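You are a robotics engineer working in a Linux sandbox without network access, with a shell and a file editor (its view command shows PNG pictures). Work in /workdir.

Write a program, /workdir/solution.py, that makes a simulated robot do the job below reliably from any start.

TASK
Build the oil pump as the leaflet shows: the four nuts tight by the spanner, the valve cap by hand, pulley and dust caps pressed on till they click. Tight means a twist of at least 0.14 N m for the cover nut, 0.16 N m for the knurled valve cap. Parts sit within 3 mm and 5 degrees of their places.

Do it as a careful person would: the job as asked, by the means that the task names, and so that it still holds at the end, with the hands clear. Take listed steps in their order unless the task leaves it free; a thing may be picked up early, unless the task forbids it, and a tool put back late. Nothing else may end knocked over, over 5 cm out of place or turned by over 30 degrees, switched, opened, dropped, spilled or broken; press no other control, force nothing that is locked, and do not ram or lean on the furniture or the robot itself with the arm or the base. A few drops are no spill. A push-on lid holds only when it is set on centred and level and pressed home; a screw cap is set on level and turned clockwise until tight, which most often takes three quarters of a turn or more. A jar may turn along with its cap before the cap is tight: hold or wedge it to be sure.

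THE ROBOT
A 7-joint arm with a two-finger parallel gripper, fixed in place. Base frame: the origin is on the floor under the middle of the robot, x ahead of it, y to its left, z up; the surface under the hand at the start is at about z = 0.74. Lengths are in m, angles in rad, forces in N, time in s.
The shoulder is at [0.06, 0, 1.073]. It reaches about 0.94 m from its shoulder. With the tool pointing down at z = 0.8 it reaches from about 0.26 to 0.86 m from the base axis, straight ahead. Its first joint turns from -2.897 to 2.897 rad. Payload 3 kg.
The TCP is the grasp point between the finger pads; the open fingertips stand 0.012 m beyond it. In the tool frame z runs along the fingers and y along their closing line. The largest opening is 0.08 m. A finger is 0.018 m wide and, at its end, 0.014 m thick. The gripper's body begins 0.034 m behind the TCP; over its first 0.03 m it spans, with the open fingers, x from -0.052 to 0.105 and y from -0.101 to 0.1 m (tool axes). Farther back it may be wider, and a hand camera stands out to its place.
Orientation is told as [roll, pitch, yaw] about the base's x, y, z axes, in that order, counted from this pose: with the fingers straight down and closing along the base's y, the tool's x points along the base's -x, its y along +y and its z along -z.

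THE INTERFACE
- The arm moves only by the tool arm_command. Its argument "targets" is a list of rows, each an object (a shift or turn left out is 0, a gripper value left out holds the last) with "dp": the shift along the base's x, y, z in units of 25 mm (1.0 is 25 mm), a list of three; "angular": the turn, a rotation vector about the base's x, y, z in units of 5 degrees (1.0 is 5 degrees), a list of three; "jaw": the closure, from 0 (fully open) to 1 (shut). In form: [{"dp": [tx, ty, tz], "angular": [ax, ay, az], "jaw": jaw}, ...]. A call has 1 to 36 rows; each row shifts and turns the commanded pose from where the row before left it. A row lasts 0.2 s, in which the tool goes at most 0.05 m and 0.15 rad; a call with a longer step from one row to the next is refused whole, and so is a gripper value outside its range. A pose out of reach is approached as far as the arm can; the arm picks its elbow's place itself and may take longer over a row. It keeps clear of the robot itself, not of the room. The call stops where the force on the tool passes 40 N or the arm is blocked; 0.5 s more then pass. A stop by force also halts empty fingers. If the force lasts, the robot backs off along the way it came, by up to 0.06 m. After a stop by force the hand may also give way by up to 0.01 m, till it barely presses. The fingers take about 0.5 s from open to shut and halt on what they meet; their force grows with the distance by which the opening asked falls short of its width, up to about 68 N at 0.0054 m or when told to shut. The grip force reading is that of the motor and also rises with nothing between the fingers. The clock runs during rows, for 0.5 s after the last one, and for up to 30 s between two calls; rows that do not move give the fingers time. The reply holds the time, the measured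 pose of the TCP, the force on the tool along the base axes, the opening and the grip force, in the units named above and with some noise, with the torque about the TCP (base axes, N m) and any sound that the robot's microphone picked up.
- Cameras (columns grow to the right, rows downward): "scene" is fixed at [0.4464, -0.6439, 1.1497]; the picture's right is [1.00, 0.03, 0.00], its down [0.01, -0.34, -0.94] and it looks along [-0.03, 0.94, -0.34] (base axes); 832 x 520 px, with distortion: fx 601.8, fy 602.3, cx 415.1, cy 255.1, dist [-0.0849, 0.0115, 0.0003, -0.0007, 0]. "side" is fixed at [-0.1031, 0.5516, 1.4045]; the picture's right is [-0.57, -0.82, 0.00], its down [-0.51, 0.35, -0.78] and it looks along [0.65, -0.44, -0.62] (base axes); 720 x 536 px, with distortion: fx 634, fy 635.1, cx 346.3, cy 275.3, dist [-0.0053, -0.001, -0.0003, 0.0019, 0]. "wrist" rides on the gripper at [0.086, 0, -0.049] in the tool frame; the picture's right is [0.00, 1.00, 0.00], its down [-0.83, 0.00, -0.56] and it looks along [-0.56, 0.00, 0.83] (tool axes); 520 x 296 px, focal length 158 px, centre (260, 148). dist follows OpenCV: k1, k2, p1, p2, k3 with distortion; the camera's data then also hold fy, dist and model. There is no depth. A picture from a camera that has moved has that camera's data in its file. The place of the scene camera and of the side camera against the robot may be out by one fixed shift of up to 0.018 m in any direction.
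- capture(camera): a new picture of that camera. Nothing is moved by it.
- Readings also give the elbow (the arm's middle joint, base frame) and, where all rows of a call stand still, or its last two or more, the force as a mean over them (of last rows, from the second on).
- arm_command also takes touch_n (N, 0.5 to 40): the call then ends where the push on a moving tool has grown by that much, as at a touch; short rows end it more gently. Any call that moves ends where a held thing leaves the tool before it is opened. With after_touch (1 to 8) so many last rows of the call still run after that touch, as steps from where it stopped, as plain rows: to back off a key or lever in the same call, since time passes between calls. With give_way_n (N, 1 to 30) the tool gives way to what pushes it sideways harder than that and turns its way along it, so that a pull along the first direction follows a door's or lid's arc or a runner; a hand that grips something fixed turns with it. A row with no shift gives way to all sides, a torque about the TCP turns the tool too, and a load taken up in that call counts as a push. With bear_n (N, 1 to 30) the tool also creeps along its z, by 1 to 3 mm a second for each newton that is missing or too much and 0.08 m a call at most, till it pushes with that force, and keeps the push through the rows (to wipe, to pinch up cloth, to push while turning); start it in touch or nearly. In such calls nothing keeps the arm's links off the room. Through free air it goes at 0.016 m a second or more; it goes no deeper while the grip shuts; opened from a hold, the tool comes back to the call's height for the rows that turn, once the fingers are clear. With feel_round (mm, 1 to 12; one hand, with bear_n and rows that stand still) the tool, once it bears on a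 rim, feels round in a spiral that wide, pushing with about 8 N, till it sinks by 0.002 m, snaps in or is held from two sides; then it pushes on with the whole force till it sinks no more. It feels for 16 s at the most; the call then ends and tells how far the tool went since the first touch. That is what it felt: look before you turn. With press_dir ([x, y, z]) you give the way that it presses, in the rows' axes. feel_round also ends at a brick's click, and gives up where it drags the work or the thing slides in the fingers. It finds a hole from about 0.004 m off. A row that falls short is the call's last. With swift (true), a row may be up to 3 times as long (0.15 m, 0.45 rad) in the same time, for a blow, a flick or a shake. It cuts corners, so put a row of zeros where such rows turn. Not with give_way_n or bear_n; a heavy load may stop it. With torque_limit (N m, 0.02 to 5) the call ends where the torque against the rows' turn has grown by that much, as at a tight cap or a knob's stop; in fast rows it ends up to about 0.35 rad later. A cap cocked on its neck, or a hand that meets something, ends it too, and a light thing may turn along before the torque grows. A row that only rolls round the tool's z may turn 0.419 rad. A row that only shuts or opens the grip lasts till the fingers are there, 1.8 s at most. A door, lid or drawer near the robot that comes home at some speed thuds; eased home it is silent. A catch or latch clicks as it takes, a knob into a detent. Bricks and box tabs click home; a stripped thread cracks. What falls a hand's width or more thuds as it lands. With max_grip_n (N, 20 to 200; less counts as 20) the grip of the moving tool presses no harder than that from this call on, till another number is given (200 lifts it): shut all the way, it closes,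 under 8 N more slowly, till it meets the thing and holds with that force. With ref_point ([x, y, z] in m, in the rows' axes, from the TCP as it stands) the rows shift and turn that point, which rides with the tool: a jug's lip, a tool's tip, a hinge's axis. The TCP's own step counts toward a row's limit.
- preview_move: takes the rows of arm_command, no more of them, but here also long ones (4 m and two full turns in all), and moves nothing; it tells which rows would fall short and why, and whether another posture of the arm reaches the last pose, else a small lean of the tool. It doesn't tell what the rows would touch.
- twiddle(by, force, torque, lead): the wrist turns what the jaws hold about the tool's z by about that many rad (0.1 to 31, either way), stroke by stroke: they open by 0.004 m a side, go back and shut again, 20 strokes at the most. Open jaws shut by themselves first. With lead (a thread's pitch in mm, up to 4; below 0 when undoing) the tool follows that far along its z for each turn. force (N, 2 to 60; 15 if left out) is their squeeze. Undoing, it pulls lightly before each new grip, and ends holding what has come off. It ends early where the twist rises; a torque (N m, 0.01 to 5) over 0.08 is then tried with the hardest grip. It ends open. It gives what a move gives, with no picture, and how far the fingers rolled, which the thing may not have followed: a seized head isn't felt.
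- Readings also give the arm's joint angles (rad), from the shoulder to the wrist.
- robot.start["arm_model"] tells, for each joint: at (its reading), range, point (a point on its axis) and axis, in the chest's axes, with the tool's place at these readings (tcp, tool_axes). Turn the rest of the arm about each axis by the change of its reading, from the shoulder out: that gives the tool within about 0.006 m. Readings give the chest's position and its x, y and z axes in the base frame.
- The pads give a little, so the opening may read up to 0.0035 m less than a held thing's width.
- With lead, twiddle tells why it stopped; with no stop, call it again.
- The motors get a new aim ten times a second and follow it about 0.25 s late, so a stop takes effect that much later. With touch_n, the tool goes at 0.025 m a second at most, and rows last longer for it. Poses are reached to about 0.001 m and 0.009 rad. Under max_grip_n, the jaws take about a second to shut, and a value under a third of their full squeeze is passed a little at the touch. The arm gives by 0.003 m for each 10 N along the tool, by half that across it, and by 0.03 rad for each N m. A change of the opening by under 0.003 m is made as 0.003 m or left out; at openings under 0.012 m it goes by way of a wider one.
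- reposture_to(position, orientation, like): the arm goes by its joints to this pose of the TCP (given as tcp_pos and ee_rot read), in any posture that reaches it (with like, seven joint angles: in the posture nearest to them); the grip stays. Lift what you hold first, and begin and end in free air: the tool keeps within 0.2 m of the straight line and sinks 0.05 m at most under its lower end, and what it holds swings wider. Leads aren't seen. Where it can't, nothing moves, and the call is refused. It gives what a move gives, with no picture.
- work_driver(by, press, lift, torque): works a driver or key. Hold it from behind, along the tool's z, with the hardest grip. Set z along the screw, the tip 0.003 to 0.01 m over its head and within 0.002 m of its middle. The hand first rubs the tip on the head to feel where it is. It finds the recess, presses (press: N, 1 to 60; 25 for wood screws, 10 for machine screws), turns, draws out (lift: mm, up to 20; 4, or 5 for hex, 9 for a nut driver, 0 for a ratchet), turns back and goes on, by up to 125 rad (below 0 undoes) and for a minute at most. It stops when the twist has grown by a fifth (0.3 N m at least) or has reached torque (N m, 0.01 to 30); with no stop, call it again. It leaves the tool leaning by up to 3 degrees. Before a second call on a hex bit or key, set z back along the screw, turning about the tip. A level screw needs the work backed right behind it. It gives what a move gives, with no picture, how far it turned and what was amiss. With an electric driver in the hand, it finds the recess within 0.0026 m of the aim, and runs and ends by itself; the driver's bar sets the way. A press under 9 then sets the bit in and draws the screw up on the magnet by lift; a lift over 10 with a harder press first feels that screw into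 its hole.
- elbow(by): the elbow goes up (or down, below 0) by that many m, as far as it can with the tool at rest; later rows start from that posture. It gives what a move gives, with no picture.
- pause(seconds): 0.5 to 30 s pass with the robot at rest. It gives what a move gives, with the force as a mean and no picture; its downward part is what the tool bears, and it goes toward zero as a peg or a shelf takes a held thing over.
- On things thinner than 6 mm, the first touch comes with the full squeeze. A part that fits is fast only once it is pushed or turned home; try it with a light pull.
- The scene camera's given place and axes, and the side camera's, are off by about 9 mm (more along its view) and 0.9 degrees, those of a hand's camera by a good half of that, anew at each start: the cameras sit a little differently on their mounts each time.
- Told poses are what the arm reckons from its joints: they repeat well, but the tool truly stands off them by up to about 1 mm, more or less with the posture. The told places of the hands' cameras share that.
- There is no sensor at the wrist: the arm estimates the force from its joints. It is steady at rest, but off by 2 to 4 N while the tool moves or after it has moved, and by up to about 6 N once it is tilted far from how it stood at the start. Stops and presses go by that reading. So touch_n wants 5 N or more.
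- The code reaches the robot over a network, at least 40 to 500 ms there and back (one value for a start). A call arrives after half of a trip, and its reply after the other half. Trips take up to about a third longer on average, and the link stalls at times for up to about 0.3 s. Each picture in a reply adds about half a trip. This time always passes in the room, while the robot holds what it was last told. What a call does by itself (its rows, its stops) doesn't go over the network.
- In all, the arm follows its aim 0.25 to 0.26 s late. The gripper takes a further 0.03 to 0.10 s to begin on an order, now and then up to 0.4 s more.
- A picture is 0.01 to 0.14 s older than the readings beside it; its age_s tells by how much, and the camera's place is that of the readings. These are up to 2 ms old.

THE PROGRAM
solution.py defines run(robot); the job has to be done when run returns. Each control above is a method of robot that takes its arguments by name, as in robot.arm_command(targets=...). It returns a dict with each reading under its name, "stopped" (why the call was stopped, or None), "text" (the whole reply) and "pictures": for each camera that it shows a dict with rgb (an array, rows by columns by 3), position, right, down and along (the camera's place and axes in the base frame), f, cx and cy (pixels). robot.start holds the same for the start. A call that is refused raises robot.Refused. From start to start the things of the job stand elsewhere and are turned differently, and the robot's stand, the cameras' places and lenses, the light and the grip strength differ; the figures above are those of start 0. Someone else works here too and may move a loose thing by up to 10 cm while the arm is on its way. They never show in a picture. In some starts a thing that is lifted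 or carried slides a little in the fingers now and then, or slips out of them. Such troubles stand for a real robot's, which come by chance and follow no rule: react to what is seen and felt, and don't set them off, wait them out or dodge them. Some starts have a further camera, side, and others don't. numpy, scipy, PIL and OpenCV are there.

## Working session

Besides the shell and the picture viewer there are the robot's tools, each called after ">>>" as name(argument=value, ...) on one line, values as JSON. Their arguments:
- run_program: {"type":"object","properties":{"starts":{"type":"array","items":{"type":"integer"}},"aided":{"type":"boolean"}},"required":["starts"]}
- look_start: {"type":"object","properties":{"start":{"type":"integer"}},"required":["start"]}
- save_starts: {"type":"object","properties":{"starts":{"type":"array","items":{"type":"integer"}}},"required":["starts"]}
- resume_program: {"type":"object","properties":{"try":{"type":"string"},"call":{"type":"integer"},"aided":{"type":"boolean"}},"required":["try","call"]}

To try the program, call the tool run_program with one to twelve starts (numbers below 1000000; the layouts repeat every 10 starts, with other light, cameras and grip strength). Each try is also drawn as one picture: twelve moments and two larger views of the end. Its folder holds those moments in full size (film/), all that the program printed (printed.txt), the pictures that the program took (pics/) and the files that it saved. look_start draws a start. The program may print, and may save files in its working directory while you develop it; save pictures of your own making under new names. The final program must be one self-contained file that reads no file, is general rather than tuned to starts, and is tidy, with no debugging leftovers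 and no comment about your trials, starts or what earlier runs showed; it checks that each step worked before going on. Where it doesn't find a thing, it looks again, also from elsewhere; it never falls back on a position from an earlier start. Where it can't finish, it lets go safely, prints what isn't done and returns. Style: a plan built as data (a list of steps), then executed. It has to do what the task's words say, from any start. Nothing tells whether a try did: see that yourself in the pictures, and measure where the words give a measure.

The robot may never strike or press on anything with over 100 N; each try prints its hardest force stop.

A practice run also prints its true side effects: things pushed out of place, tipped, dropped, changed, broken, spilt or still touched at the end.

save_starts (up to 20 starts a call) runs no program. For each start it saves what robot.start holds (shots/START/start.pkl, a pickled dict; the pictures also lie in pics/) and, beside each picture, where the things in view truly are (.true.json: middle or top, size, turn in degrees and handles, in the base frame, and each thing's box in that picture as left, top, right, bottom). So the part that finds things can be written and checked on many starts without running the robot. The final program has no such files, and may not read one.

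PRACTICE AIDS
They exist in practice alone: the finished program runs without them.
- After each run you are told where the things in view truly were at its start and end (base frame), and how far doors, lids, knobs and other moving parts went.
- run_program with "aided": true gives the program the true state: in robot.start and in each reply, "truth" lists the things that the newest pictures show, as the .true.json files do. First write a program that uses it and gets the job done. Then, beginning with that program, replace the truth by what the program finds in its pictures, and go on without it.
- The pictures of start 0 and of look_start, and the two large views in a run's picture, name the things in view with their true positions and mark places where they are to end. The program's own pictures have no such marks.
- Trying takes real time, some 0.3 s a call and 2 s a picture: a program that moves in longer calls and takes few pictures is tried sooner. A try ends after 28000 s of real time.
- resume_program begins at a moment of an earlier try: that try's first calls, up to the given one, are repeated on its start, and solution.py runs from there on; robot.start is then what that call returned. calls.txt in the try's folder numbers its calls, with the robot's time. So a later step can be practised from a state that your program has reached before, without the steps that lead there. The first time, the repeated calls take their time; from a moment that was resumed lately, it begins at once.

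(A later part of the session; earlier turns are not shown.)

>>> run_program(starts=[0])

```text
start 0: the program ran to its end; ended at 72 s after 59 calls; force stops 0; side effects: none; picture: runs/004_start0/film.png
truly, at the start (base frame, m): bronze bush middle [0.61, 0.187, 0.749], turned 179.0 degrees; dowel pin middle [0.356, -0.103, 0.765], turned -85.0 degrees; bronze bush middle [0.646, 0.154, 0.749], turned -109.0 degrees; dowel pin middle [0.361, -0.155, 0.765], turned -85.0 degrees; shaft seal middle [0.582, -0.002, 0.745], turned -87.0 degrees; gear chamber middle [0.353, 0.446, 0.764], turned -96.0 degrees; copper gasket middle [0.452, 0.436, 0.767], turned -96.0 degrees; pump cover middle [0.557, 0.426, 0.764], turned -96.0 degrees; long-shaft gear middle [0.404, 0.104, 0.779], turned -151.0 degrees; short-shaft gear middle [0.325, 0.126, 0.763], turned 132.0 degrees; valve piston middle [0.359, 0.238, 0.748], turned -173.0 degrees; valve spring middle [0.51, -0.141, 0.765], turned -85.0 degrees; cover nut middle [0.406, -0.099, 0.759], turned -85.0 degrees; cover nut middle [0.411, -0.15, 0.759], turned -85.0 degrees; cover nut middle [0.462, 0.058, 0.755], turned 43.0 degrees; cover nut middle [0.46, -0.146, 0.759], turned -85.0 degrees
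truly, at the end (base frame, m): bronze bush middle [0.61, 0.187, 0.749], turned 179.0 degrees; dowel pin middle [0.356, -0.103, 0.765], turned -85.0 degrees; bronze bush middle [0.646, 0.154, 0.749], turned -109.0 degrees; dowel pin middle [0.361, -0.155, 0.765], turned -85.0 degrees; shaft seal middle [0.582, -0.002, 0.745], turned -87.0 degrees; gear chamber middle [0.353, 0.446, 0.764], turned -96.0 degrees; copper gasket middle [0.452, 0.436, 0.767], turned -96.0 degrees; pump cover middle [0.557, 0.426, 0.764], turned -96.0 degrees; long-shaft gear middle [0.404, 0.104, 0.779], turned -151.0 degrees; short-shaft gear middle [0.325, 0.126, 0.763], turned 132.0 degrees; valve piston middle [0.359, 0.238, 0.748], turned -173.0 degrees; valve spring middle [0.51, -0.141, 0.765], turned -85.0 degrees; cover nut middle [0.406, -0.099, 0.759], turned -85.0 degrees; cover nut middle [0.411, -0.15, 0.759], turned -85.0 degrees; cover nut middle [0.462, 0.058, 0.755], turned 43.0 degrees; cover nut middle [0.46, -0.146, 0.759], turned -85.0 degrees
move 9 2.58 2.6 None [ 0.      0.0006 -0.0001] [0. 0. 0.] [-0.2, 0.1, 1.2]
move 3 1.12 5.4 None [ 0.0001  0.0001 -0.0006] [0. 0. 0.] [0.0, 0.6, 0.6]
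move 2 1.01 8.0 None [ 0.0002 -0.0001  0.0003] [0. 0. 0.] [-0.6, 0.3, 0.8]
move 5 1.84 11.2 None [ 0.     -0.0002 -0.0002] [-0.003  0.002 -0.003] [-1.9, -1.5, 1.2]
move 2 1.38 13.9 None [-0.0003  0.     -0.0004] [ 0.005 -0.004  0.002] [-0.4, -1.8, 0.0]
move 11 2.37 18.3 None [ 0.0003 -0.0005 -0.001 ] [0.    0.005 0.001] [-1.2, -0.7, 1.2]
move 21 2.65 24.7 None [ 0.0008 -0.0006 -0.0003] [-0.004 -0.003  0.003] [-0.5, 0.6, -0.5]
move 2 0.64 27.3 None [-0.0005  0.0002 -0.0004] [ 0.006  0.005 -0.003] [-1.7, 1.1, 0.6]
move 24 3.27 34.3 None [-0.0001 -0.0001 -0.0005] [-0.002 -0.003  0.003] [-1.0, -0.4, 0.1]
move 12 1.69 38.9 None [-0.0004 -0.0003 -0.0001] [ 0.002 -0.002 -0.003] [-0.9, -0.2, 0.4]
move 8 1.55 41.4 None [0.     0.0004 0.0003] [ 0.    -0.002 -0.002] [-0.6, -0.1, 0.2]
move 3 1.41 44.2 None [-0.0002 -0.0005 -0.0006] [0.002 0.007 0.005] [-0.2, 0.5, 0.6]
move 3 1.5 47.1 None [-0.0003  0.0004  0.0004] [-0.007  0.     0.004] [-0.7, -0.4, 0.1]
move 3 1.04 49.9 None [ 0.0003 -0.0005 -0.0003] [ 0.     0.002 -0.005] [-0.3, 0.7, 0.5]
move 3 1.04 52.7 None [-0.0002  0.0002  0.0001] [ 0.002 -0.001 -0.005] [-1.0, 0.5, 0.1]
move 3 0.85 55.5 None [-0.0001  0.0001 -0.0002] [0.    0.    0.004] [-0.3, 1.0, -0.3]
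move 13 1.97 58.9 None [ 0.      0.0003 -0.0001] [0.002 0.    0.004] [-1.8, 0.4, 1.5]
move 3 1.07 61.8 None [0.0002 0.0009 0.0002] [ 0.     0.    -0.005] [-1.0, -0.4, -0.1]
move 4 1.39 64.8 None [-0.0001 -0.0006 -0.0001] [ 0.002 -0.002  0.004] [0.9, 0.2, -0.2]
move 4 0.69 67.8 None [-0.0001 -0.0001 -0.0002] [ 0.002  0.003 -0.004] [0.1, 0.7, 1.9]
move 4 0.99 70.8 None [ 0.0003  0.0001 -0.0002] [-0.005  0.002  0.004] [-1.9, 0.6, 1.0]
```

```bash
cd /workdir; mkdir -p dev; cat > dev/util.py <<'EOF'
import cv2, numpy as np, pickle
def sheet(ims, path, cols=2, scale=1.5, labels=None, rgb=True):
    out=[]
    for i,im in enumerate(ims):
        im=np.ascontiguousarray(im)
        if im.ndim==2: im=cv2.cvtColor(im,cv2.COLOR_GRAY2BGR)
        elif rgb: im=im[...,::-1].copy()
        if scale!=1: im=cv2.resize(im,None,fx=scale,fy=scale,interpolation=cv2.INTER_CUBIC)
        if labels: cv2.putText(im,str(labels[i]),(4,16),0,0.5,(0,255,255),1)
        out.append(im)
    h=max(i.shape[0] for i in out); w=max(i.shape[1] for i in out)
    out=[cv2.copyMakeBorder(i,0,h-i.shape[0],0,w-i.shape[1],0) for i in out]
    while len(out)%cols: out.append(np.zeros_like(out[0]))
    cv2.imwrite(path,np.vstack([np.hstack(out[k:k+cols]) for k in range(0,len(out),cols)]))
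EOF
python3 -c "
import sys; sys.path.insert(0,'dev')
from util import *
L=pickle.load(open('runs/004_start0/log.pkl','rb'))
sheet([l[2]['rgb'] for l in L[:6]],'v/a.png',labels=[l[0] for l in L[:6]])
sheet([l[2]['rgb'] for l in L[6:12]],'v/b.png',labels=[l[0] for l in L[6:12]])
sheet([l[2]['rgb'] for l in L[12:]],'v/c.png',labels=[l[0] for l in L[12:]])
print({k:v for k,v in L[0][2].items() if k!='rgb'}, L[0][1])
"
```

```text
{'position': array([0.414 , 0.1311, 1.0494]), 'right': array([-1.1e-03,  1.0e+00,  9.0e-04]), 'down': array([8.275e-01, 5.000e-04, 5.614e-01]), 'along': array([ 0.5614,  0.0014, -0.8275]), 'f': 158.2, 'cx': 260.0, 'cy': 148.0, 'age_s': 0.022} {'stopped': None, 'text': 't: 3.8\ntcp_pos: [0.4999, 0.1302, 1.0]\nee_rot: [0.0, 0.0, 0.0]\ncontact_force: [-0.1, 0.1, 1.0]\nmean force: [-0.09, -0.01, 1.12]\ntorque: [0.08, -0.15, -0.01]\ngripper_width: 0.08\nfinger_force: 0.0\njoint angles: [0.115, -0.173, 0.171, 2.461, 0.038, 0.852, 0.258]\nelbow: [0.0839, 0.0171, 1.398]\nchest position: [-0.0002, 0.0001, 1.0731]\nchest axes: [[1.0, 0.0, 0.0], [0.0, 1.0, 0.0], [0.0, 0.0, 1.0]]', 't': 3.8, 'tcp_pos': [0.4999, 0.1302, 1.0], 'ee_rot': [0.0, 0.0, 0.0], 'contact_force': [-0.1, 0.1, 1.0], 'mean force': [-0.09, -0.01, 1.12], 'torque': [0.08, -0.15, -0.01], 'gripper_width': 0.08, 'finger_force': 0.0, 'joint angles': [0.115, -0.173, 0.171, 2.461, 0.038, 0.852, 0.258], 'elbow': [0.0839, 0.0171, 1.398], 'chest position': [-0.0002, 0.0001, 1.0731], 'chest axes': [[1.0, 0.0, 0.0], [0.0, 1.0, 0.0], [0.0, 0.0, 1.0]], 'pictures': {}}
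```

View /workdir/v/a.png

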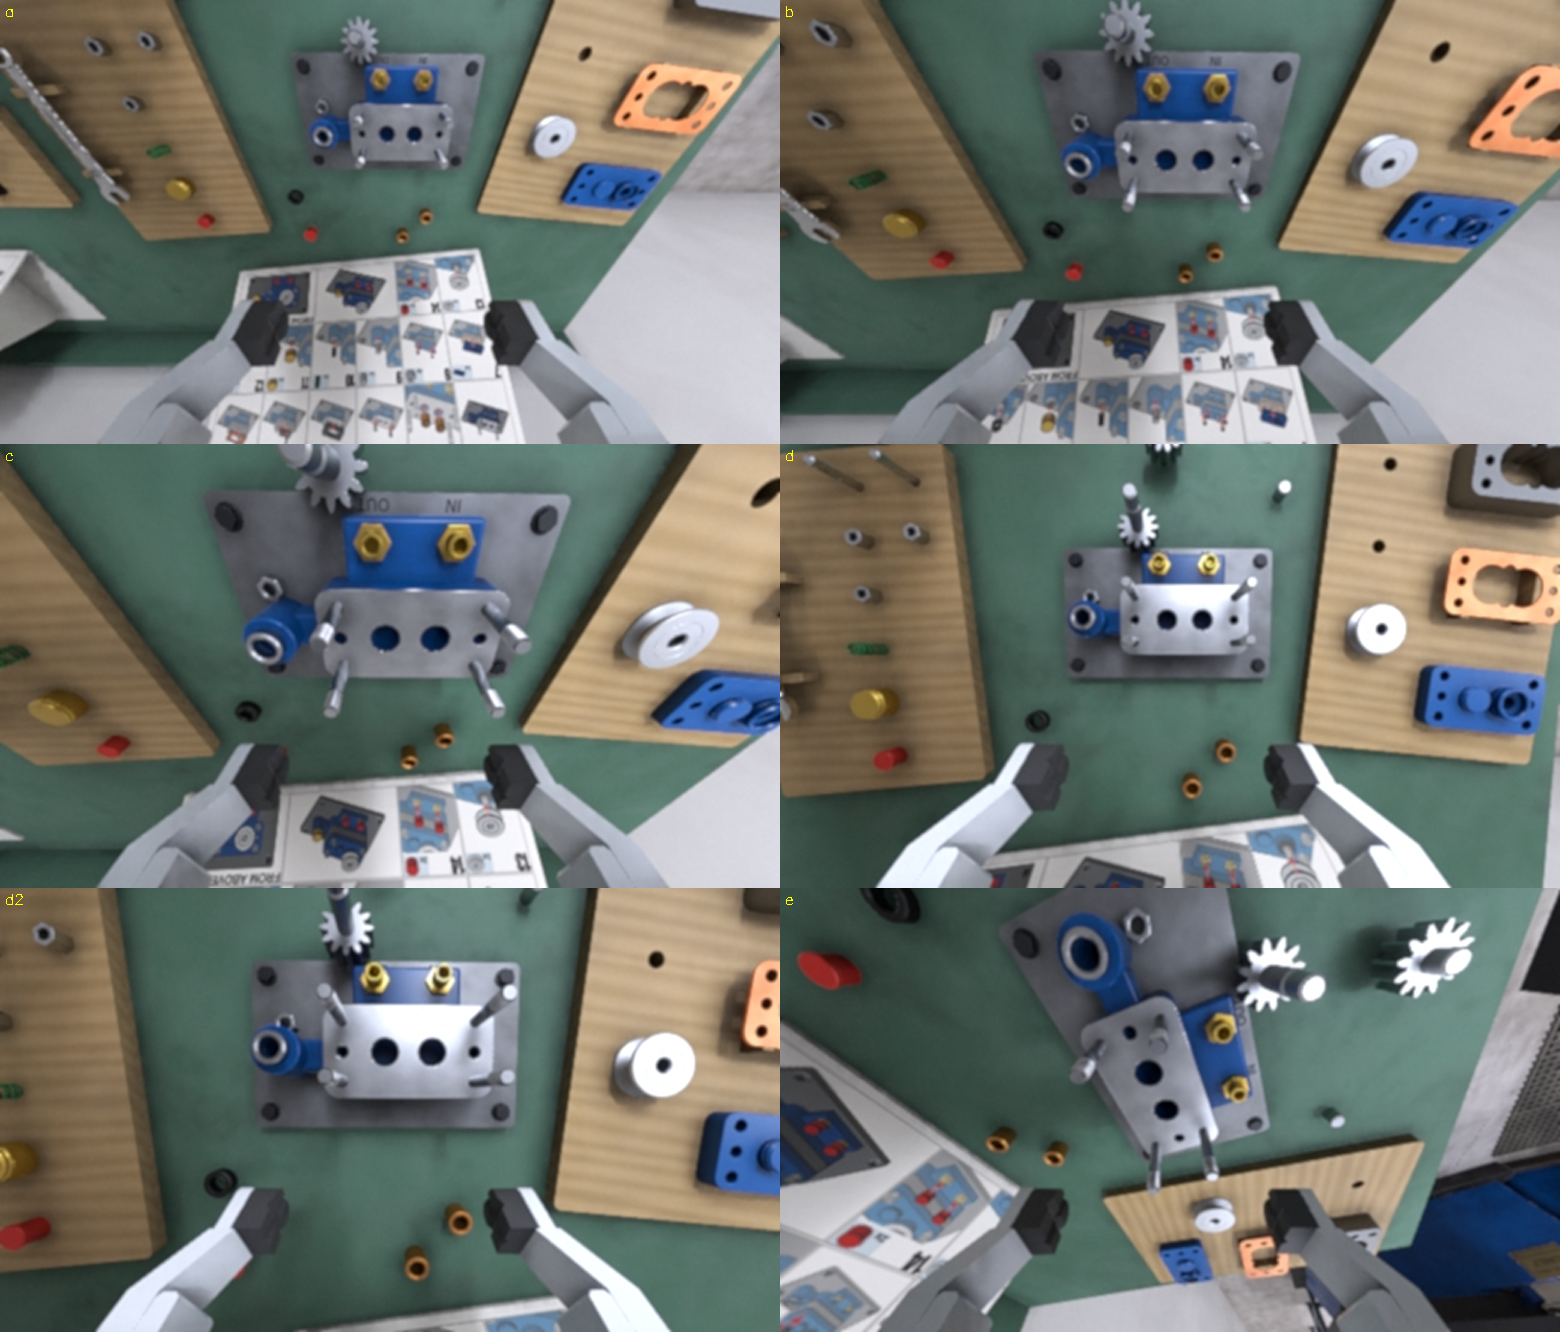

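View /workdir/v/b.png

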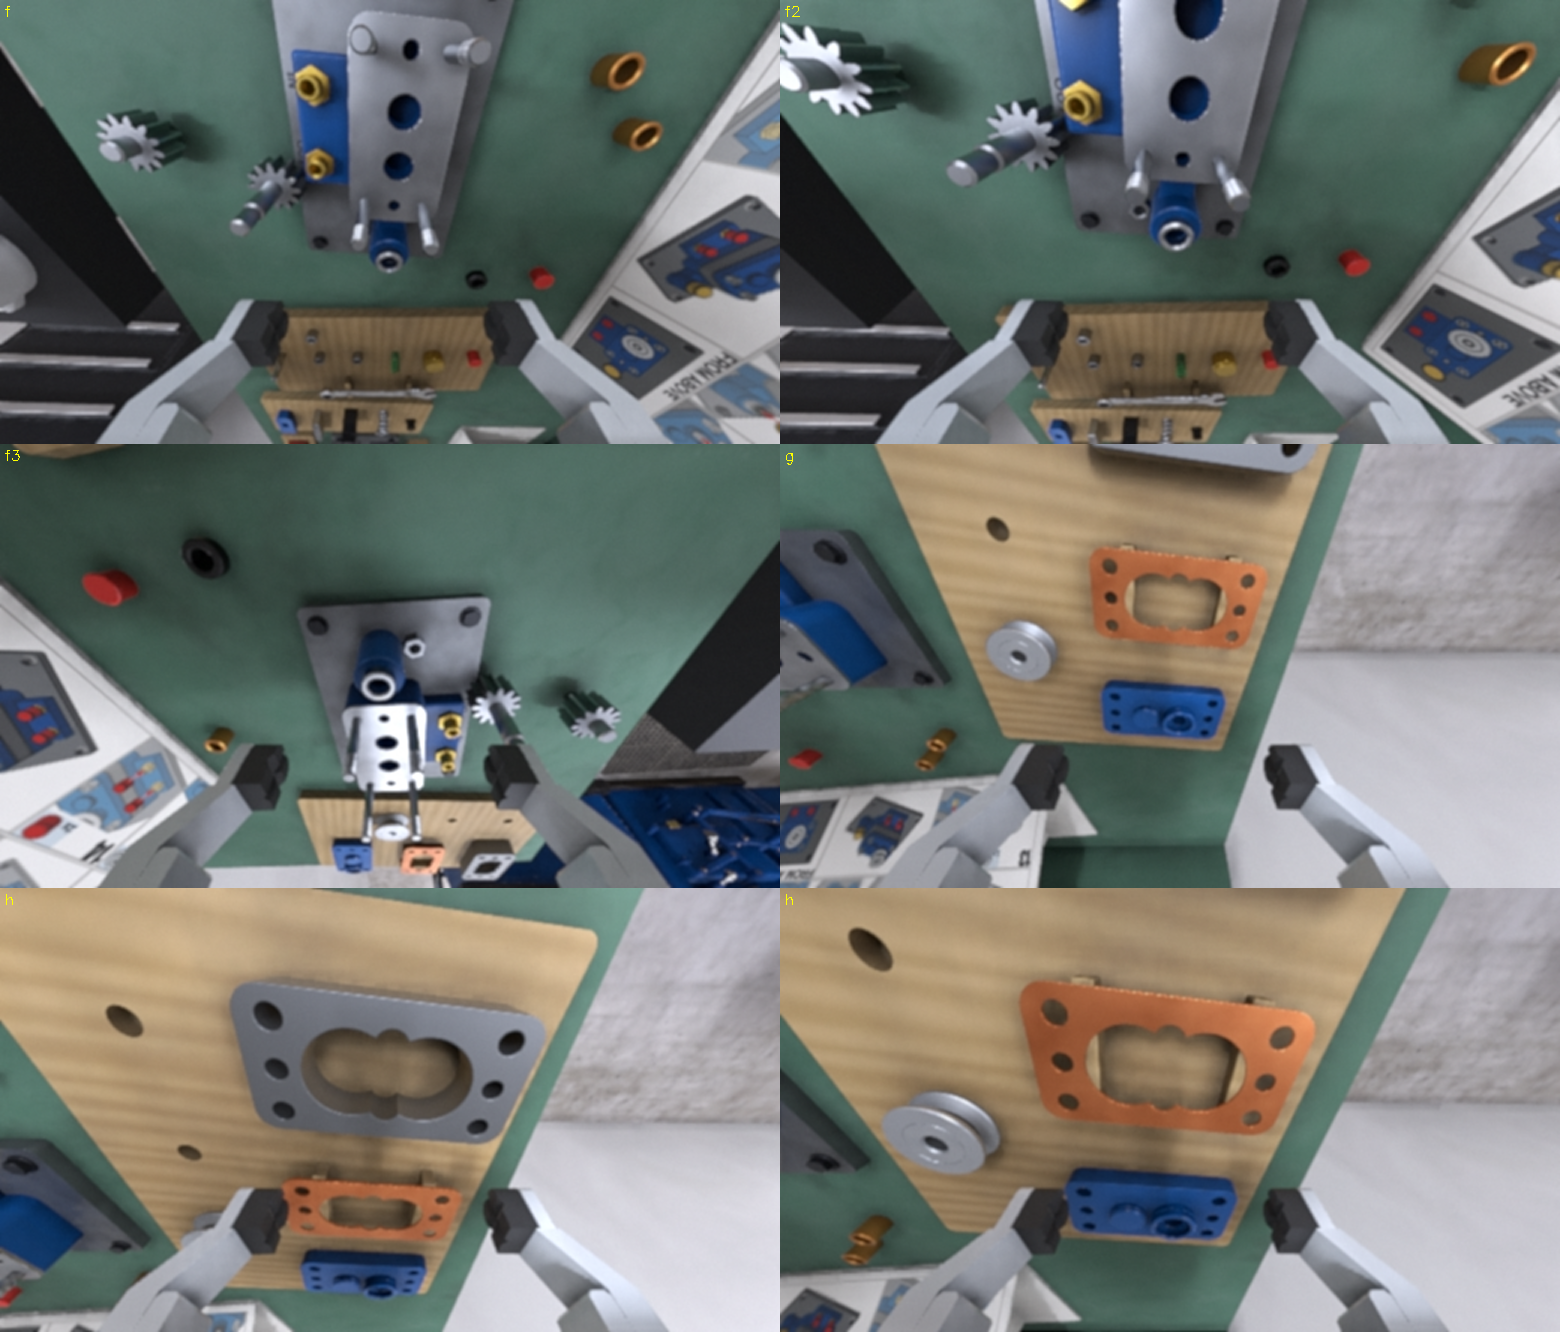

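View /workdir/v/c.png

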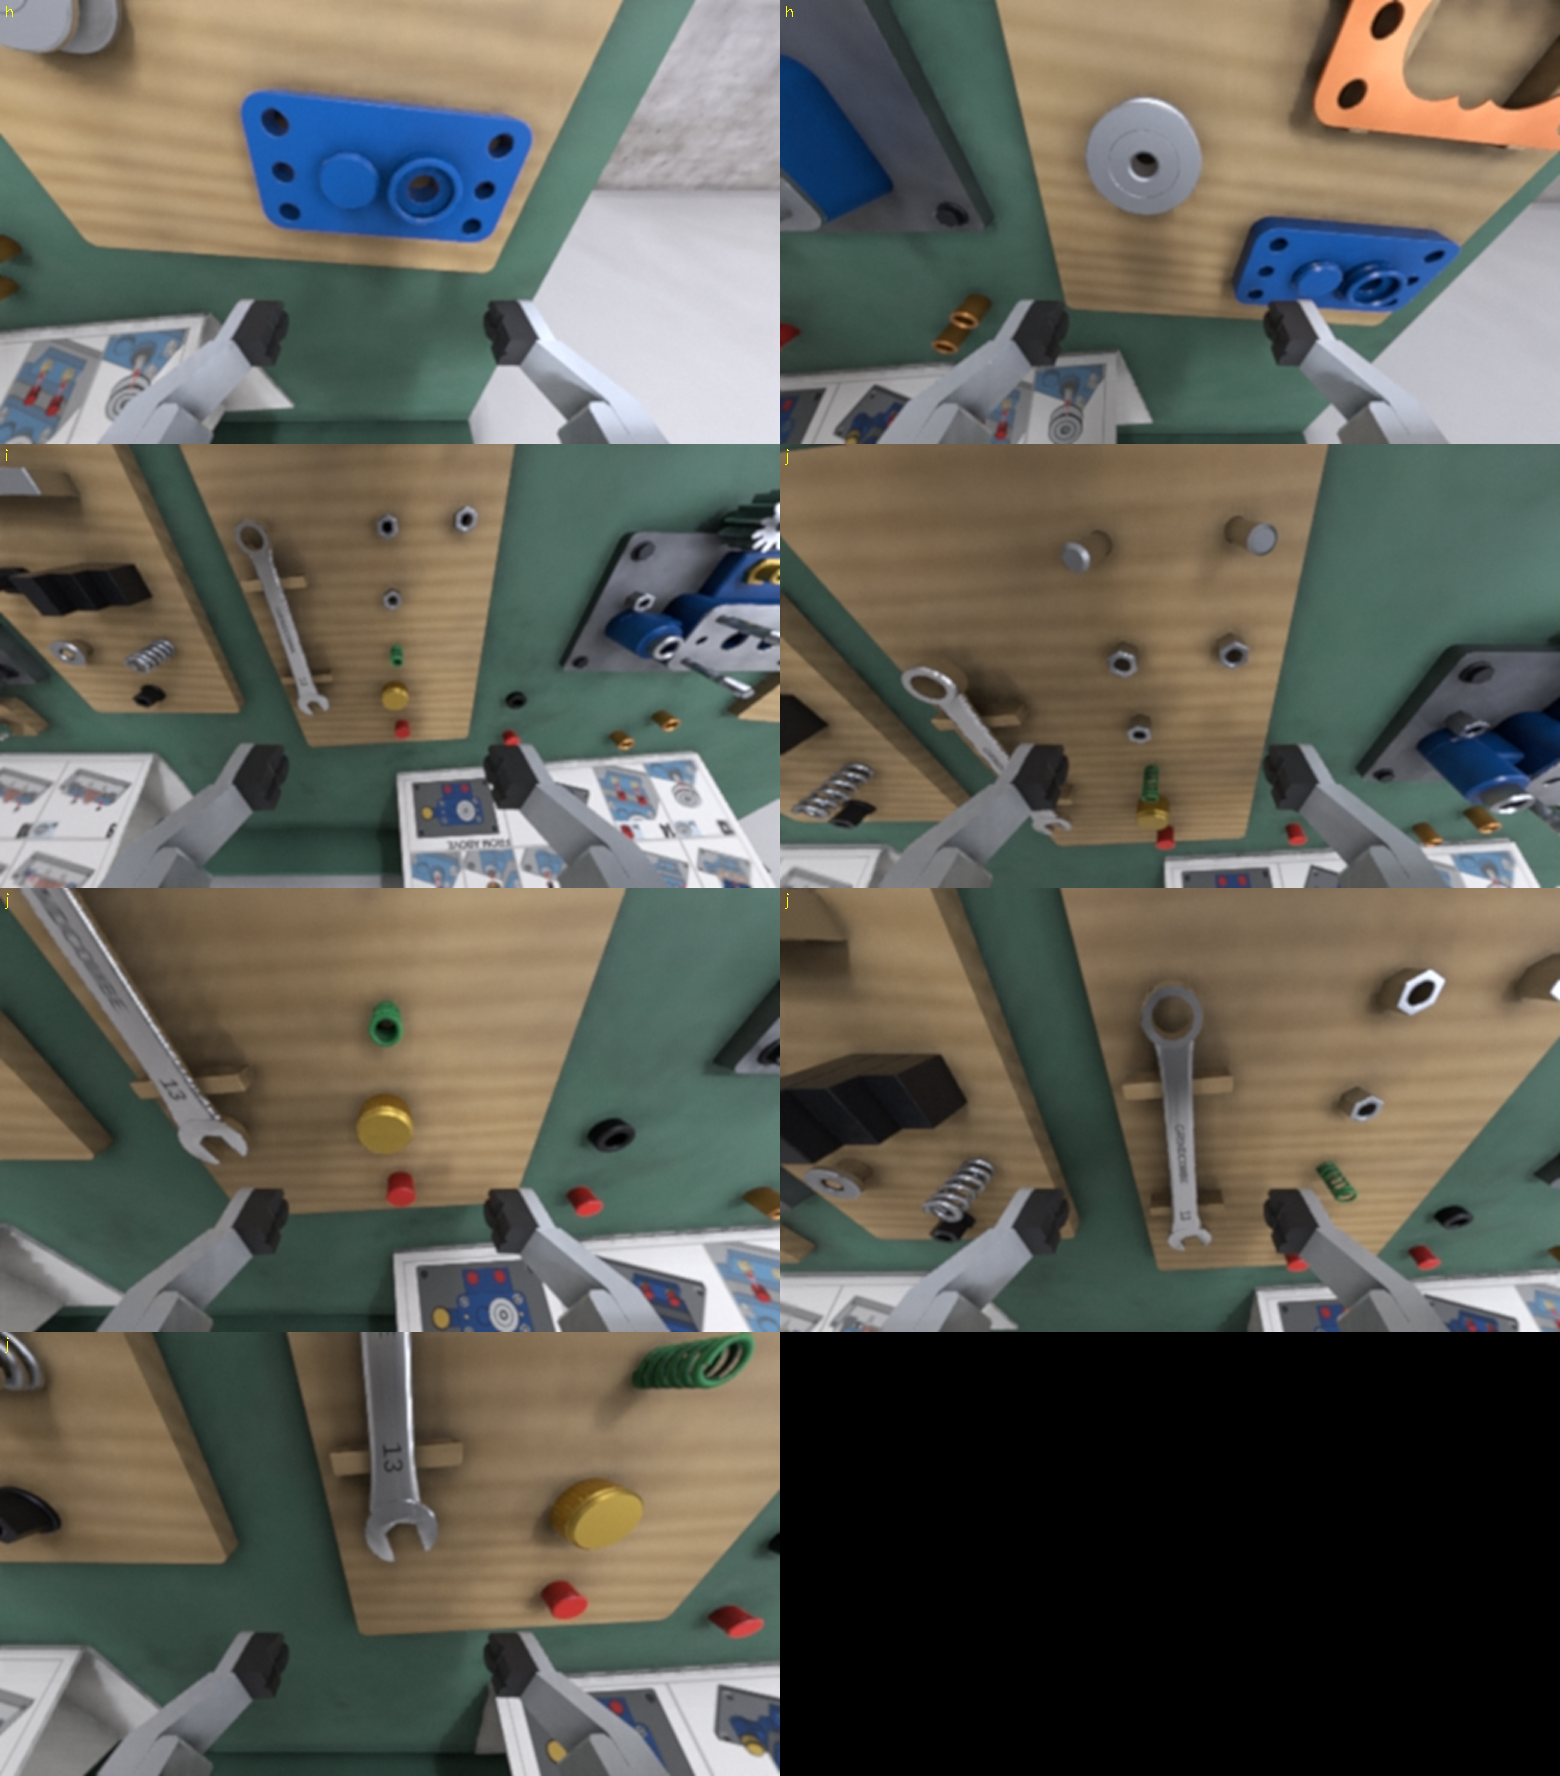

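```bash
cd /workdir; cat > dev/tri0.py <<'EOF'
import sys; sys.path.insert(0,'dev')
from util import *
from scipy.optimize import least_squares
from scipy.spatial.transform import Rotation as Rot
L=pickle.load(open('runs/004_start0/log.pkl','rb'))
V={l[0]:l[2] for l in L[:9]}
off={'a':(0,0),'b':(780,0),'c':(0,444),'d':(780,444),'d2':(0,888),'e':(780,888),'f':(0,0),'f2':(780,0),'f3':(0,444)}
obs={
'boreV':{'b':(1166,160),'c':(385,637),'d':(1167,619),'d2':(385,1052),'e':(1149,1072),'f':(398,166),'f2':(1189,98),'f3':(386,743)},
'boreL':{'b':(1203,160),'c':(435,638),'d':(1202,620),'d2':(433,1052),'e':(1166,1110),'f':(404,112),'f3':(388,765)},
'dowV':{'c':(340,638),'d2':(343,1052),'e':(1130,1032),'f':(394,205),'f2':(1183,160),'f3':(384,718)},
'dowL':{'c':(480,638),'d2':(474,1052),'e':(1179,1138),'f':(411,49),'b':(1236,160)},
'valve':{'c':(264,647),'d2':(269,1048),'e':(1092,963),'f':(389,260),'f2':(1176,235),'f3':(379,685)},
'portV':{'c':(372,545),'d2':(375,975),'e':(1225,1031),'f':(315,165),'f2':(1075,108),'f3':(453,728)},
'portL':{'c':(463,545),'d2':(445,976),'e':(1240,1093),'f':(307,90),'f3':(450,763)},
'studVf':{'c':(324,634),'d2':(324,989),'f':(358,243),'f2':(1134,193)},
'studLf':{'c':(519,640),'d2':(509,991),'f':(361,40),'e':(1213,1175)},
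'studVb':{'c':(331,710),'d2':(325,1080),'f':(432,246),'f2':(1241,202),'e':(1080,1076)},
'studLb':{'c':(498,710),'d2':(507,1078),'f':(478,51),'e':(1154,1186)},
'boltVf':{'c':(228,516),'d2':(266,975),'f':(320,243),'f2':(1089,220),'f3':(470,617)},
'boltLf':{'c':(545,519),'d2':(504,976),'e':(1255,1124)},
'boltVb':{'d2':(270,1112),'e':(1026,942),'f2':(1225,228),'f3':(317,625)},
'boltLb':{'d2':(501,1112),'c':(498,666),'d':(1259,666)},
}
names=list(obs)
def proj(v,X,e):
    R=np.array([v['right'],v['down'],v['along']])
    c=Rot.from_rotvec(e[3:]).apply(R@(X-v['position']))+e[:3]
    return c[:2]/c[2]*v['f']+[260,148]
def res(x):
    r=[]
    for i,n in enumerate(names):
        for k,uv in obs[n].items():
            r+=list(proj(V[k],x[6+3*i:9+3*i],x[:6])-(np.array(uv)-off[k])/1.5)
    return np.array(r)
x=np.r_[np.zeros(6),np.tile([0.48,0.13,0.77],len(names))]
s=least_squares(res,x,loss='soft_l1')
print(s.x[:6].round(4),np.sqrt(np.mean(s.fun**2)))
X=s.x[6:].reshape(-1,3)
c=(X[0]+X[1])/2; d=X[2]-X[3]; yaw=np.arctan2(d[1],d[0]); print(c,yaw)
Rz=Rot.from_euler('z',-yaw)
for n,p in zip(names,X): print(n,(Rz.apply(p-[c[0],c[1],0.74])*1000).round(1))
pickle.dump((s.x[:6],c,yaw),open('dev/init0.pkl','wb'))
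EOF
python3 dev/tri0.py
```

```text
[ 0.0013 -0.0016 -0.0031  0.0035 -0.0195  0.0038] 0.8486714046428465
[0.48447271 0.14581419 0.77948813] -1.5641365467271935
boreV [15.1 -0.1 39.4]
boreL [-15.1   0.1  39.6]
dowV [42.6  0.  39.9]
dowL [-42.3   0.   39.7]
valve [81.5 -0.4 51.9]
portV [ 22.1 -51.2  35.2]
portL [-22.4 -50.8  36.6]
studVf [ 43.3 -21.   78.5]
studLf [-41.8 -19.8  81.3]
studVb [42.9 19.6 80.6]
studLb [-42.3  19.4  80.4]
boltVf [102.3 -60.8  12.1]
boltLf [-73.6 -60.9  13.8]
boltVb [103.2  39.9  11.3]
boltLb [-76.   41.    9.9]
```

```bash
cd /workdir; cat > dev/geo.py <<'EOF'
"""dev-only: parametric bundle adjustment to measure dimensions"""
import sys; sys.path.insert(0,'/workdir/dev')
from util import *
from scipy.spatial.transform import Rotation as Rot
MM=1e-3
def frame(x=0,y=0,z=0,yaw=0):
    c,s=np.cos(yaw),np.sin(yaw)
    return np.array([[c,-s,0,x],[s,c,0,y],[0,0,1,z],[0,0,0,1.]])
def twist(v):
    T=np.eye(4); T[:3,:3]=Rot.from_rotvec(v[3:]).as_matrix(); T[:3,3]=v[:3]; return T
def ap(T,P): return P@T[:3,:3].T+T[:3,3]
def camT(p):
    T=np.eye(4); R=np.array([p['right'],p['down'],p['along']]).T
    u,_,vt=np.linalg.svd(R); T[:3,:3]=u@vt; T[:3,3]=p['position']; return T
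def proj(C,P,f=158.2):
    c=(P-C[:3,3])@C[:3,:3]
    return c[:,:2]/np.maximum(c[:,2:],1e-3)*f+[260,148]
def circ(x,y,z,r,n=24):
    a=np.arange(n)*2*np.pi/n
    return np.c_[x+r*np.cos(a),y+r*np.sin(a),np.full(n,z)],np.c_[-np.sin(a),np.cos(a),0*a]
def line(a,b,n=12,m=0.1):
    a=np.array(a,float);b=np.array(b,float);t=np.linspace(m,1-m,n)[:,None]
    return a+(b-a)*t,np.tile((b-a)/np.linalg.norm(b-a),(n,1))
def rect(x,y,z,hx,hy,r,n=14):
    L=[line((x-hx+r,y+s*hy,z),(x+hx-r,y+s*hy,z),n,0.03) for s in(-1,1)]+[line((x+s*hx,y-hy+r,z),(x+s*hx,y+hy-r,z),n*2//3,0.03) for s in(-1,1)]
    return np.vstack([l[0] for l in L]),np.vstack([l[1] for l in L])
def sdf(S,P):
    S=np.array(S,float)
    d=np.abs(P[...,None,:2]-S[:,:2])-S[:,4:6]+S[:,6:7]
    flat=np.linalg.norm(np.maximum(d,0),axis=-1)+np.minimum(d.max(-1),0)-S[:,6]
    return np.maximum(flat,np.maximum(S[:,2]-P[...,None,2],P[...,None,2]-S[:,3])).min(-1)
def cyl(x,y,z0,z1,r): return (x,y,z0,z1,r,r,r)
def hidden(S,P,eye):
    d=eye-P; d/=np.linalg.norm(d,axis=1)[:,None]
    t=np.r_[np.arange(1.5,12,1.5),np.arange(12,70,3)]
    return (sdf(S,P[:,None]+d[:,None]*t[:,None])<-0.1).any(1)
def search(img,uv,n,R):
    s=np.arange(-R-1,R+1.01,0.5)
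    t=np.c_[-n[:,1],n[:,0]]
    prof=0
    for k in(-0.7,0,0.7):
        q=(uv[:,None]+k*t[:,None]+n[:,None]*s[:,None]).astype(np.float32)-PIX
        prof=prof+cv2.remap(img,q[...,0],q[...,1],cv2.INTER_CUBIC)/3
    g=np.linalg.norm(prof[:,2:]-prof[:,:-2],axis=-1); s=s[1:-1]
    pk=(g[:,1:-1]>=g[:,2:])&(g[:,1:-1]>g[:,:-2])
    sc=np.where(pk,g[:,1:-1]*np.exp(-0.5*(s[1:-1]/R)**2),0)
    i=sc.argmax(1)+1; a=np.arange(len(uv))
    l,c,r=g[a,i-1],g[a,i],g[a,i+1]
    return s[i]+0.25*(l-r)/np.minimum(l-2*c+r,-1e-6),np.where(sc.max(1)>0,c,0)
PIX=np.float32(0.5)
def fingers(uv): return (uv[:,1]>195)&(np.abs(uv[:,0]-258)>58)&(np.abs(uv[:,0]-258)<90+(uv[:,1]-195)*1.1)
def bundle(views,par,free,model,sched=(4,3,2,2,1.5,1.5),prior={},verbose=True,vsig=0.15):
    """views: list of (pic, key); par dict; model(par,key)-> (T, edges, solids) in mm"""
    imgs=[v[0]['rgb'].astype(np.float32) for v in views]; Cs=[camT(v[0]) for v in views]
    par=dict(par)
    for i in range(len(views)):
        for a in 'xyz': par.setdefault(f'_v{i}{a}',0.)
    free=list(free)+([f'_v{i}{a}' for i in range(len(views)) for a in 'xyz'] if vsig else [])
    def cam(p,i):
        k=views[i][1]
        C=Cs[i]@twist(np.array([p[f'{k}c{j}'] for j in range(6)])*MM)
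        C[:3,3]+=np.array([p[f'_v{i}{a}'] for a in 'xyz'])*MM
        return C
    def world(p):
        out={}
        for k in set(v[1] for v in views):
            T,E,S=model(p,k)
            out[k]=(T,np.vstack([e[0] for e in E]),np.vstack([e[1] for e in E]),S)
        return out
    for R in sched:
        W=world(par); obs=[]
        for i,v in enumerate(views):
            T,P,Tn,S=W[v[1]]; C=cam(par,i)
            uv=proj(C,ap(T,P*MM)); t=proj(C,ap(T,(P+Tn*0.1)*MM))-uv; t/=np.linalg.norm(t,axis=1)[:,None]+1e-12
            n=np.c_[-t[:,1],t[:,0]]
            eye=ap(np.linalg.inv(T),C[:3,3])/MM
            ok=(uv[:,0]>5)&(uv[:,0]<515)&(uv[:,1]>5)&(uv[:,1]<291)&~fingers(uv)&~hidden(S,P,eye)&(np.linalg.norm(P-eye,axis=1)<par.get('_far',260))
            ok=np.where(ok)[0]
            if len(ok)==0: obs.append((ok,np.zeros((0,2)),np.zeros((0,2)),np.zeros(0))); continue
            d,g=search(imgs[i],uv[ok],n[ok],R)
            obs.append((ok,uv[ok]+n[ok]*d[:,None],n[ok],np.clip((g-5)/20,0,1)))
        def res(p,W=None):
            W=W or world(p)
            return np.concatenate([((proj(cam(p,i),ap(W[v[1]][0],W[v[1]][1][o[0]]*MM),p.get('f',158.2))-o[1])*o[2]).sum(1) for i,(v,o) in enumerate(zip(views,obs))])
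        w0=np.concatenate([o[3] for o in obs])
        r=res(par,W); J=np.array([(res({**par,k:par[k]+0.01},W if k.startswith('_v') else None)-r)/0.01 for k in free]).T
        lam=np.array([1/(vsig if k.startswith('_v') else prior.get(k,30.))**2 for k in free]); x0=np.array([par[k] if k.startswith('_v') else 0 for k in free])
        dx=np.zeros(len(free))
        for it in range(8):
            e=r+J@dx; w=w0/(1+(e/(0.25*R))**2)/0.6**2
            H=J.T@(J*w[:,None])+np.diag(lam)
            dx=-np.linalg.solve(H,J.T@(w*r)+lam*x0)
        for k,d in zip(free,dx): par[k]+=d
    sd=np.sqrt(np.diag(np.linalg.inv(H)))
    if verbose:
        print('rms',np.sqrt((w*e**2).sum()/w.sum()).round(3),'n',len(e))
        print('  '.join(f'{k}={par[k]:.2f}({s:.2f})' for k,s in zip(free,sd) if not k.startswith('_v')))
        if vsig: print('view shifts rms',np.round([np.std([par[f'_v{i}{a}'] for i in range(len(views))]) for a in 'xyz'],2))
    W=world(par)
    def draw(i,sc=3,crop=True):
        im=cv2.resize(views[i][0]['rgb'],None,fx=sc,fy=sc,interpolation=cv2.INTER_CUBIC)
        T,P,_,_=W[views[i][1]]; uv=proj(cam(par,i),ap(T,P[obs[i][0]]*MM))
        for q in uv*sc-0.5: cv2.circle(im,(int(q[0]*16),int(q[1]*16)),14,(255,0,0),-1,cv2.LINE_AA,4)
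        if crop and len(uv):
            a=np.maximum((uv.min(0)-8)*sc,0).astype(int); b=((uv.max(0)+8)*sc).astype(int); im=im[a[1]:b[1],a[0]:b[0]]
        return im
    return par,draw,[cam(par,i) for i in range(len(views))]
def pump_model(p,k):
    T=frame(p[k+'x']*MM,p[k+'y']*MM,p[k+'z']*MM,p[k+'a']*MM)
    z=p['top']
    E=[circ(s*p['bx'],0,z,p['br'],32) for s in(-1,1)]+[circ(s*p['dx'],0,z,p['dr'],16) for s in(-1,1)]
    E+=[rect(0,0,z,p['hx'],p['hy'],9)]
    E+=[circ(s*p['sx'],t*p['sy'],p['sz'],p['sr'],12) for s in(-1,1) for t in(-1,1)]
    E+=[circ(p['vx'],0,p['vz'],p['vr']),circ(p['vx'],0,p['vz'],p['vR'])]
    E+=[rect(p['px'],p['py'],p['pz'],p['phx'],p['phy'],6,24)]
    E+=[circ(s*p['ox'],p['oy'],p['oz'],p['or'],12) for s in(-1,1)]
    E+=[line((-p['mx'],p['my'],p['mz']),(p['mx'],p['my'],p['mz']))]+[line((s*p['mx'],p['my'],p['mz']),(s*p['mx'],-32,p['mz']),6) for s in(-1,1)]
    S=[(0,0,10,z,54,29,8),(0,-45,10,p['mz'],p['mx'],-p['my']-45,1),cyl(p['vx'],0,10,p['vz']-10,14),cyl(p['vx'],0,10,p['vz'],10),(62,0,10,30,12,9,0)]+[cyl(s*p['sx'],t*p['sy'],z,p['sz'],4.2) for s in(-1,1) for t in(-1,1)]+[cyl(s*p['ox'],p['oy'],10,p['oz'],6) for s in(-1,1)]
    return T,E,S
PUMP=dict(top=40,bx=15,br=9.3,dx=42.5,dr=4.3,hx=54,hy=29,sx=42.5,sy=20,sz=80,sr=3.8,vx=81.5,vz=52,vr=6.5,vR=10,px=14,py=-10,pz=10,phx=100,phy=62,ox=22,oy=-51,oz=38,**{'or':3},mx=37,my=-62,mz=22)
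EOF
cat > dev/ba0.py <<'EOF'
from geo import *
import geo
L=pickle.load(open('runs/004_start0/log.pkl','rb'))
e,c,yaw=pickle.load(open('dev/init0.pkl','rb'))
par=dict(PUMP); par.update({f'Ac{j}':-e[j]*1000 for j in range(6)}); par.update(Ax=c[0]*1000,Ay=c[1]*1000,Az=740,Aa=yaw*1000)
views=[(l[2],'A') for l in L[1:9]]
par,draw,cams=bundle(views,par,[k for k in par if k!='top'],pump_model,prior={k:2 for k in PUMP})
sheet([draw(i) for i in (1,3,4,5)],'v/a.png',scale=1)
pickle.dump(par,open('dev/par0.pkl','wb'))
EOF
PYTHONPATH=dev python3 dev/ba0.py
```

```text
Traceback (most recent call last):
  File "/workdir/dev/ba0.py", line 1, in <module>
    from geo import *
  File "/workdir/dev/geo.py", line 3, in <module>
    from util import *
  File "/workdir/dev/util.py", line 1, in <module>
    import cv2, numpy as np, pickle
ModuleNotFoundError: No module named 'cv2'
```

View /workdir/v/a.png

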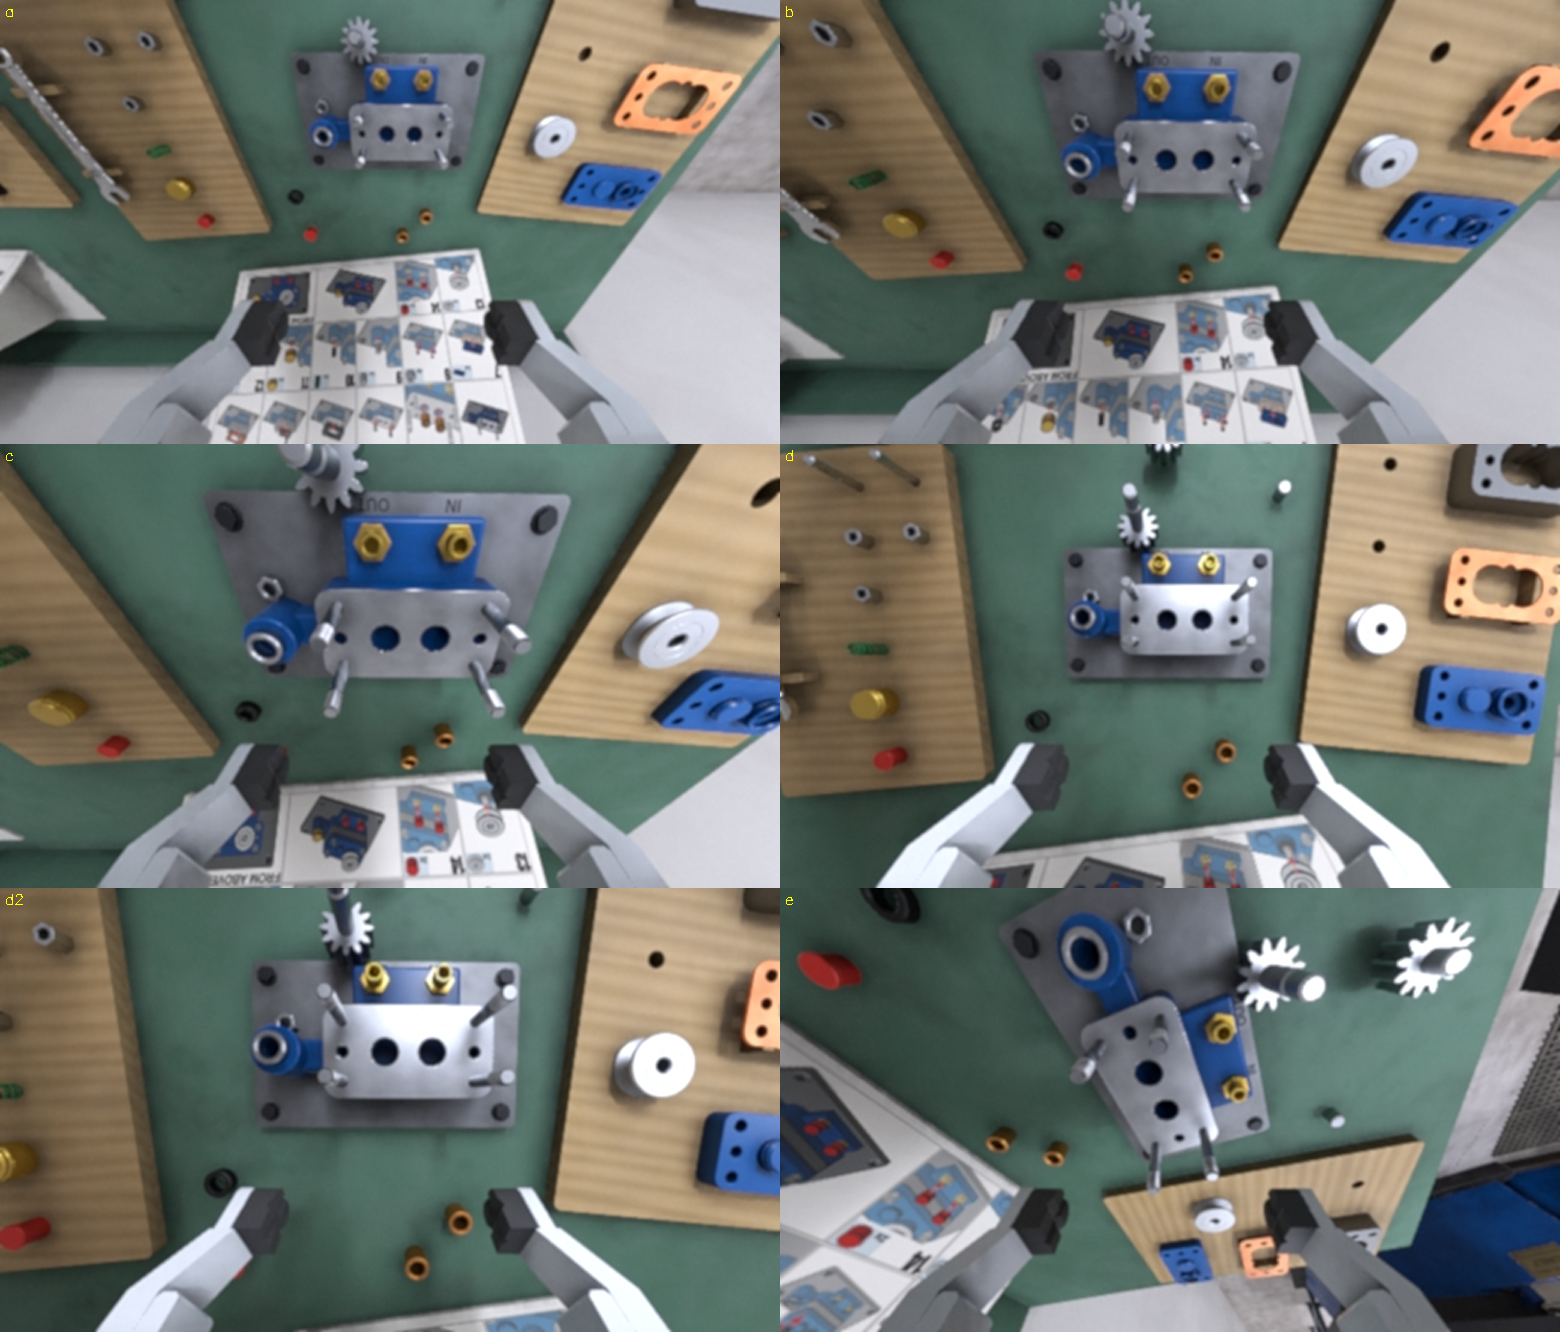

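```bash
cd /workdir; echo $PYTHONPATH; time python3 dev/ba0.py
```

```text
rms 0.243 n 2645
bx=14.94(0.05)  br=8.45(0.03)  dx=41.90(0.10)  dr=3.33(0.05)  hx=54.18(0.12)  hy=29.38(0.07)  sx=41.87(0.09)  sy=19.01(0.06)  sz=82.82(0.14)  sr=3.18(0.04)  vx=81.47(0.15)  vz=52.90(0.13)  vr=6.11(0.05)  vR=9.73(0.05)  px=14.11(0.14)  py=-10.00(0.07)  pz=10.08(0.22)  phx=100.12(0.19)  phy=62.06(0.13)  ox=21.81(0.08)  oy=-50.12(0.12)  oz=38.29(0.20)  or=3.38(0.05)  mx=37.05(0.12)  my=-60.81(0.16)  mz=23.71(0.25)  Ac0=0.23(0.17)  Ac1=1.45(0.21)  Ac2=4.22(0.38)  Ac3=-3.72(0.78)  Ac4=9.30(1.10)  Ac5=-3.41(1.51)  Ax=484.68(0.10)  Ay=145.40(0.10)  Az=740.31(0.27)  Aa=-1571.38(1.74)
view shifts rms [0.05 0.09 0.07]
real	0m1.214s
user	0m1.835s
sys	0m0.123s
```

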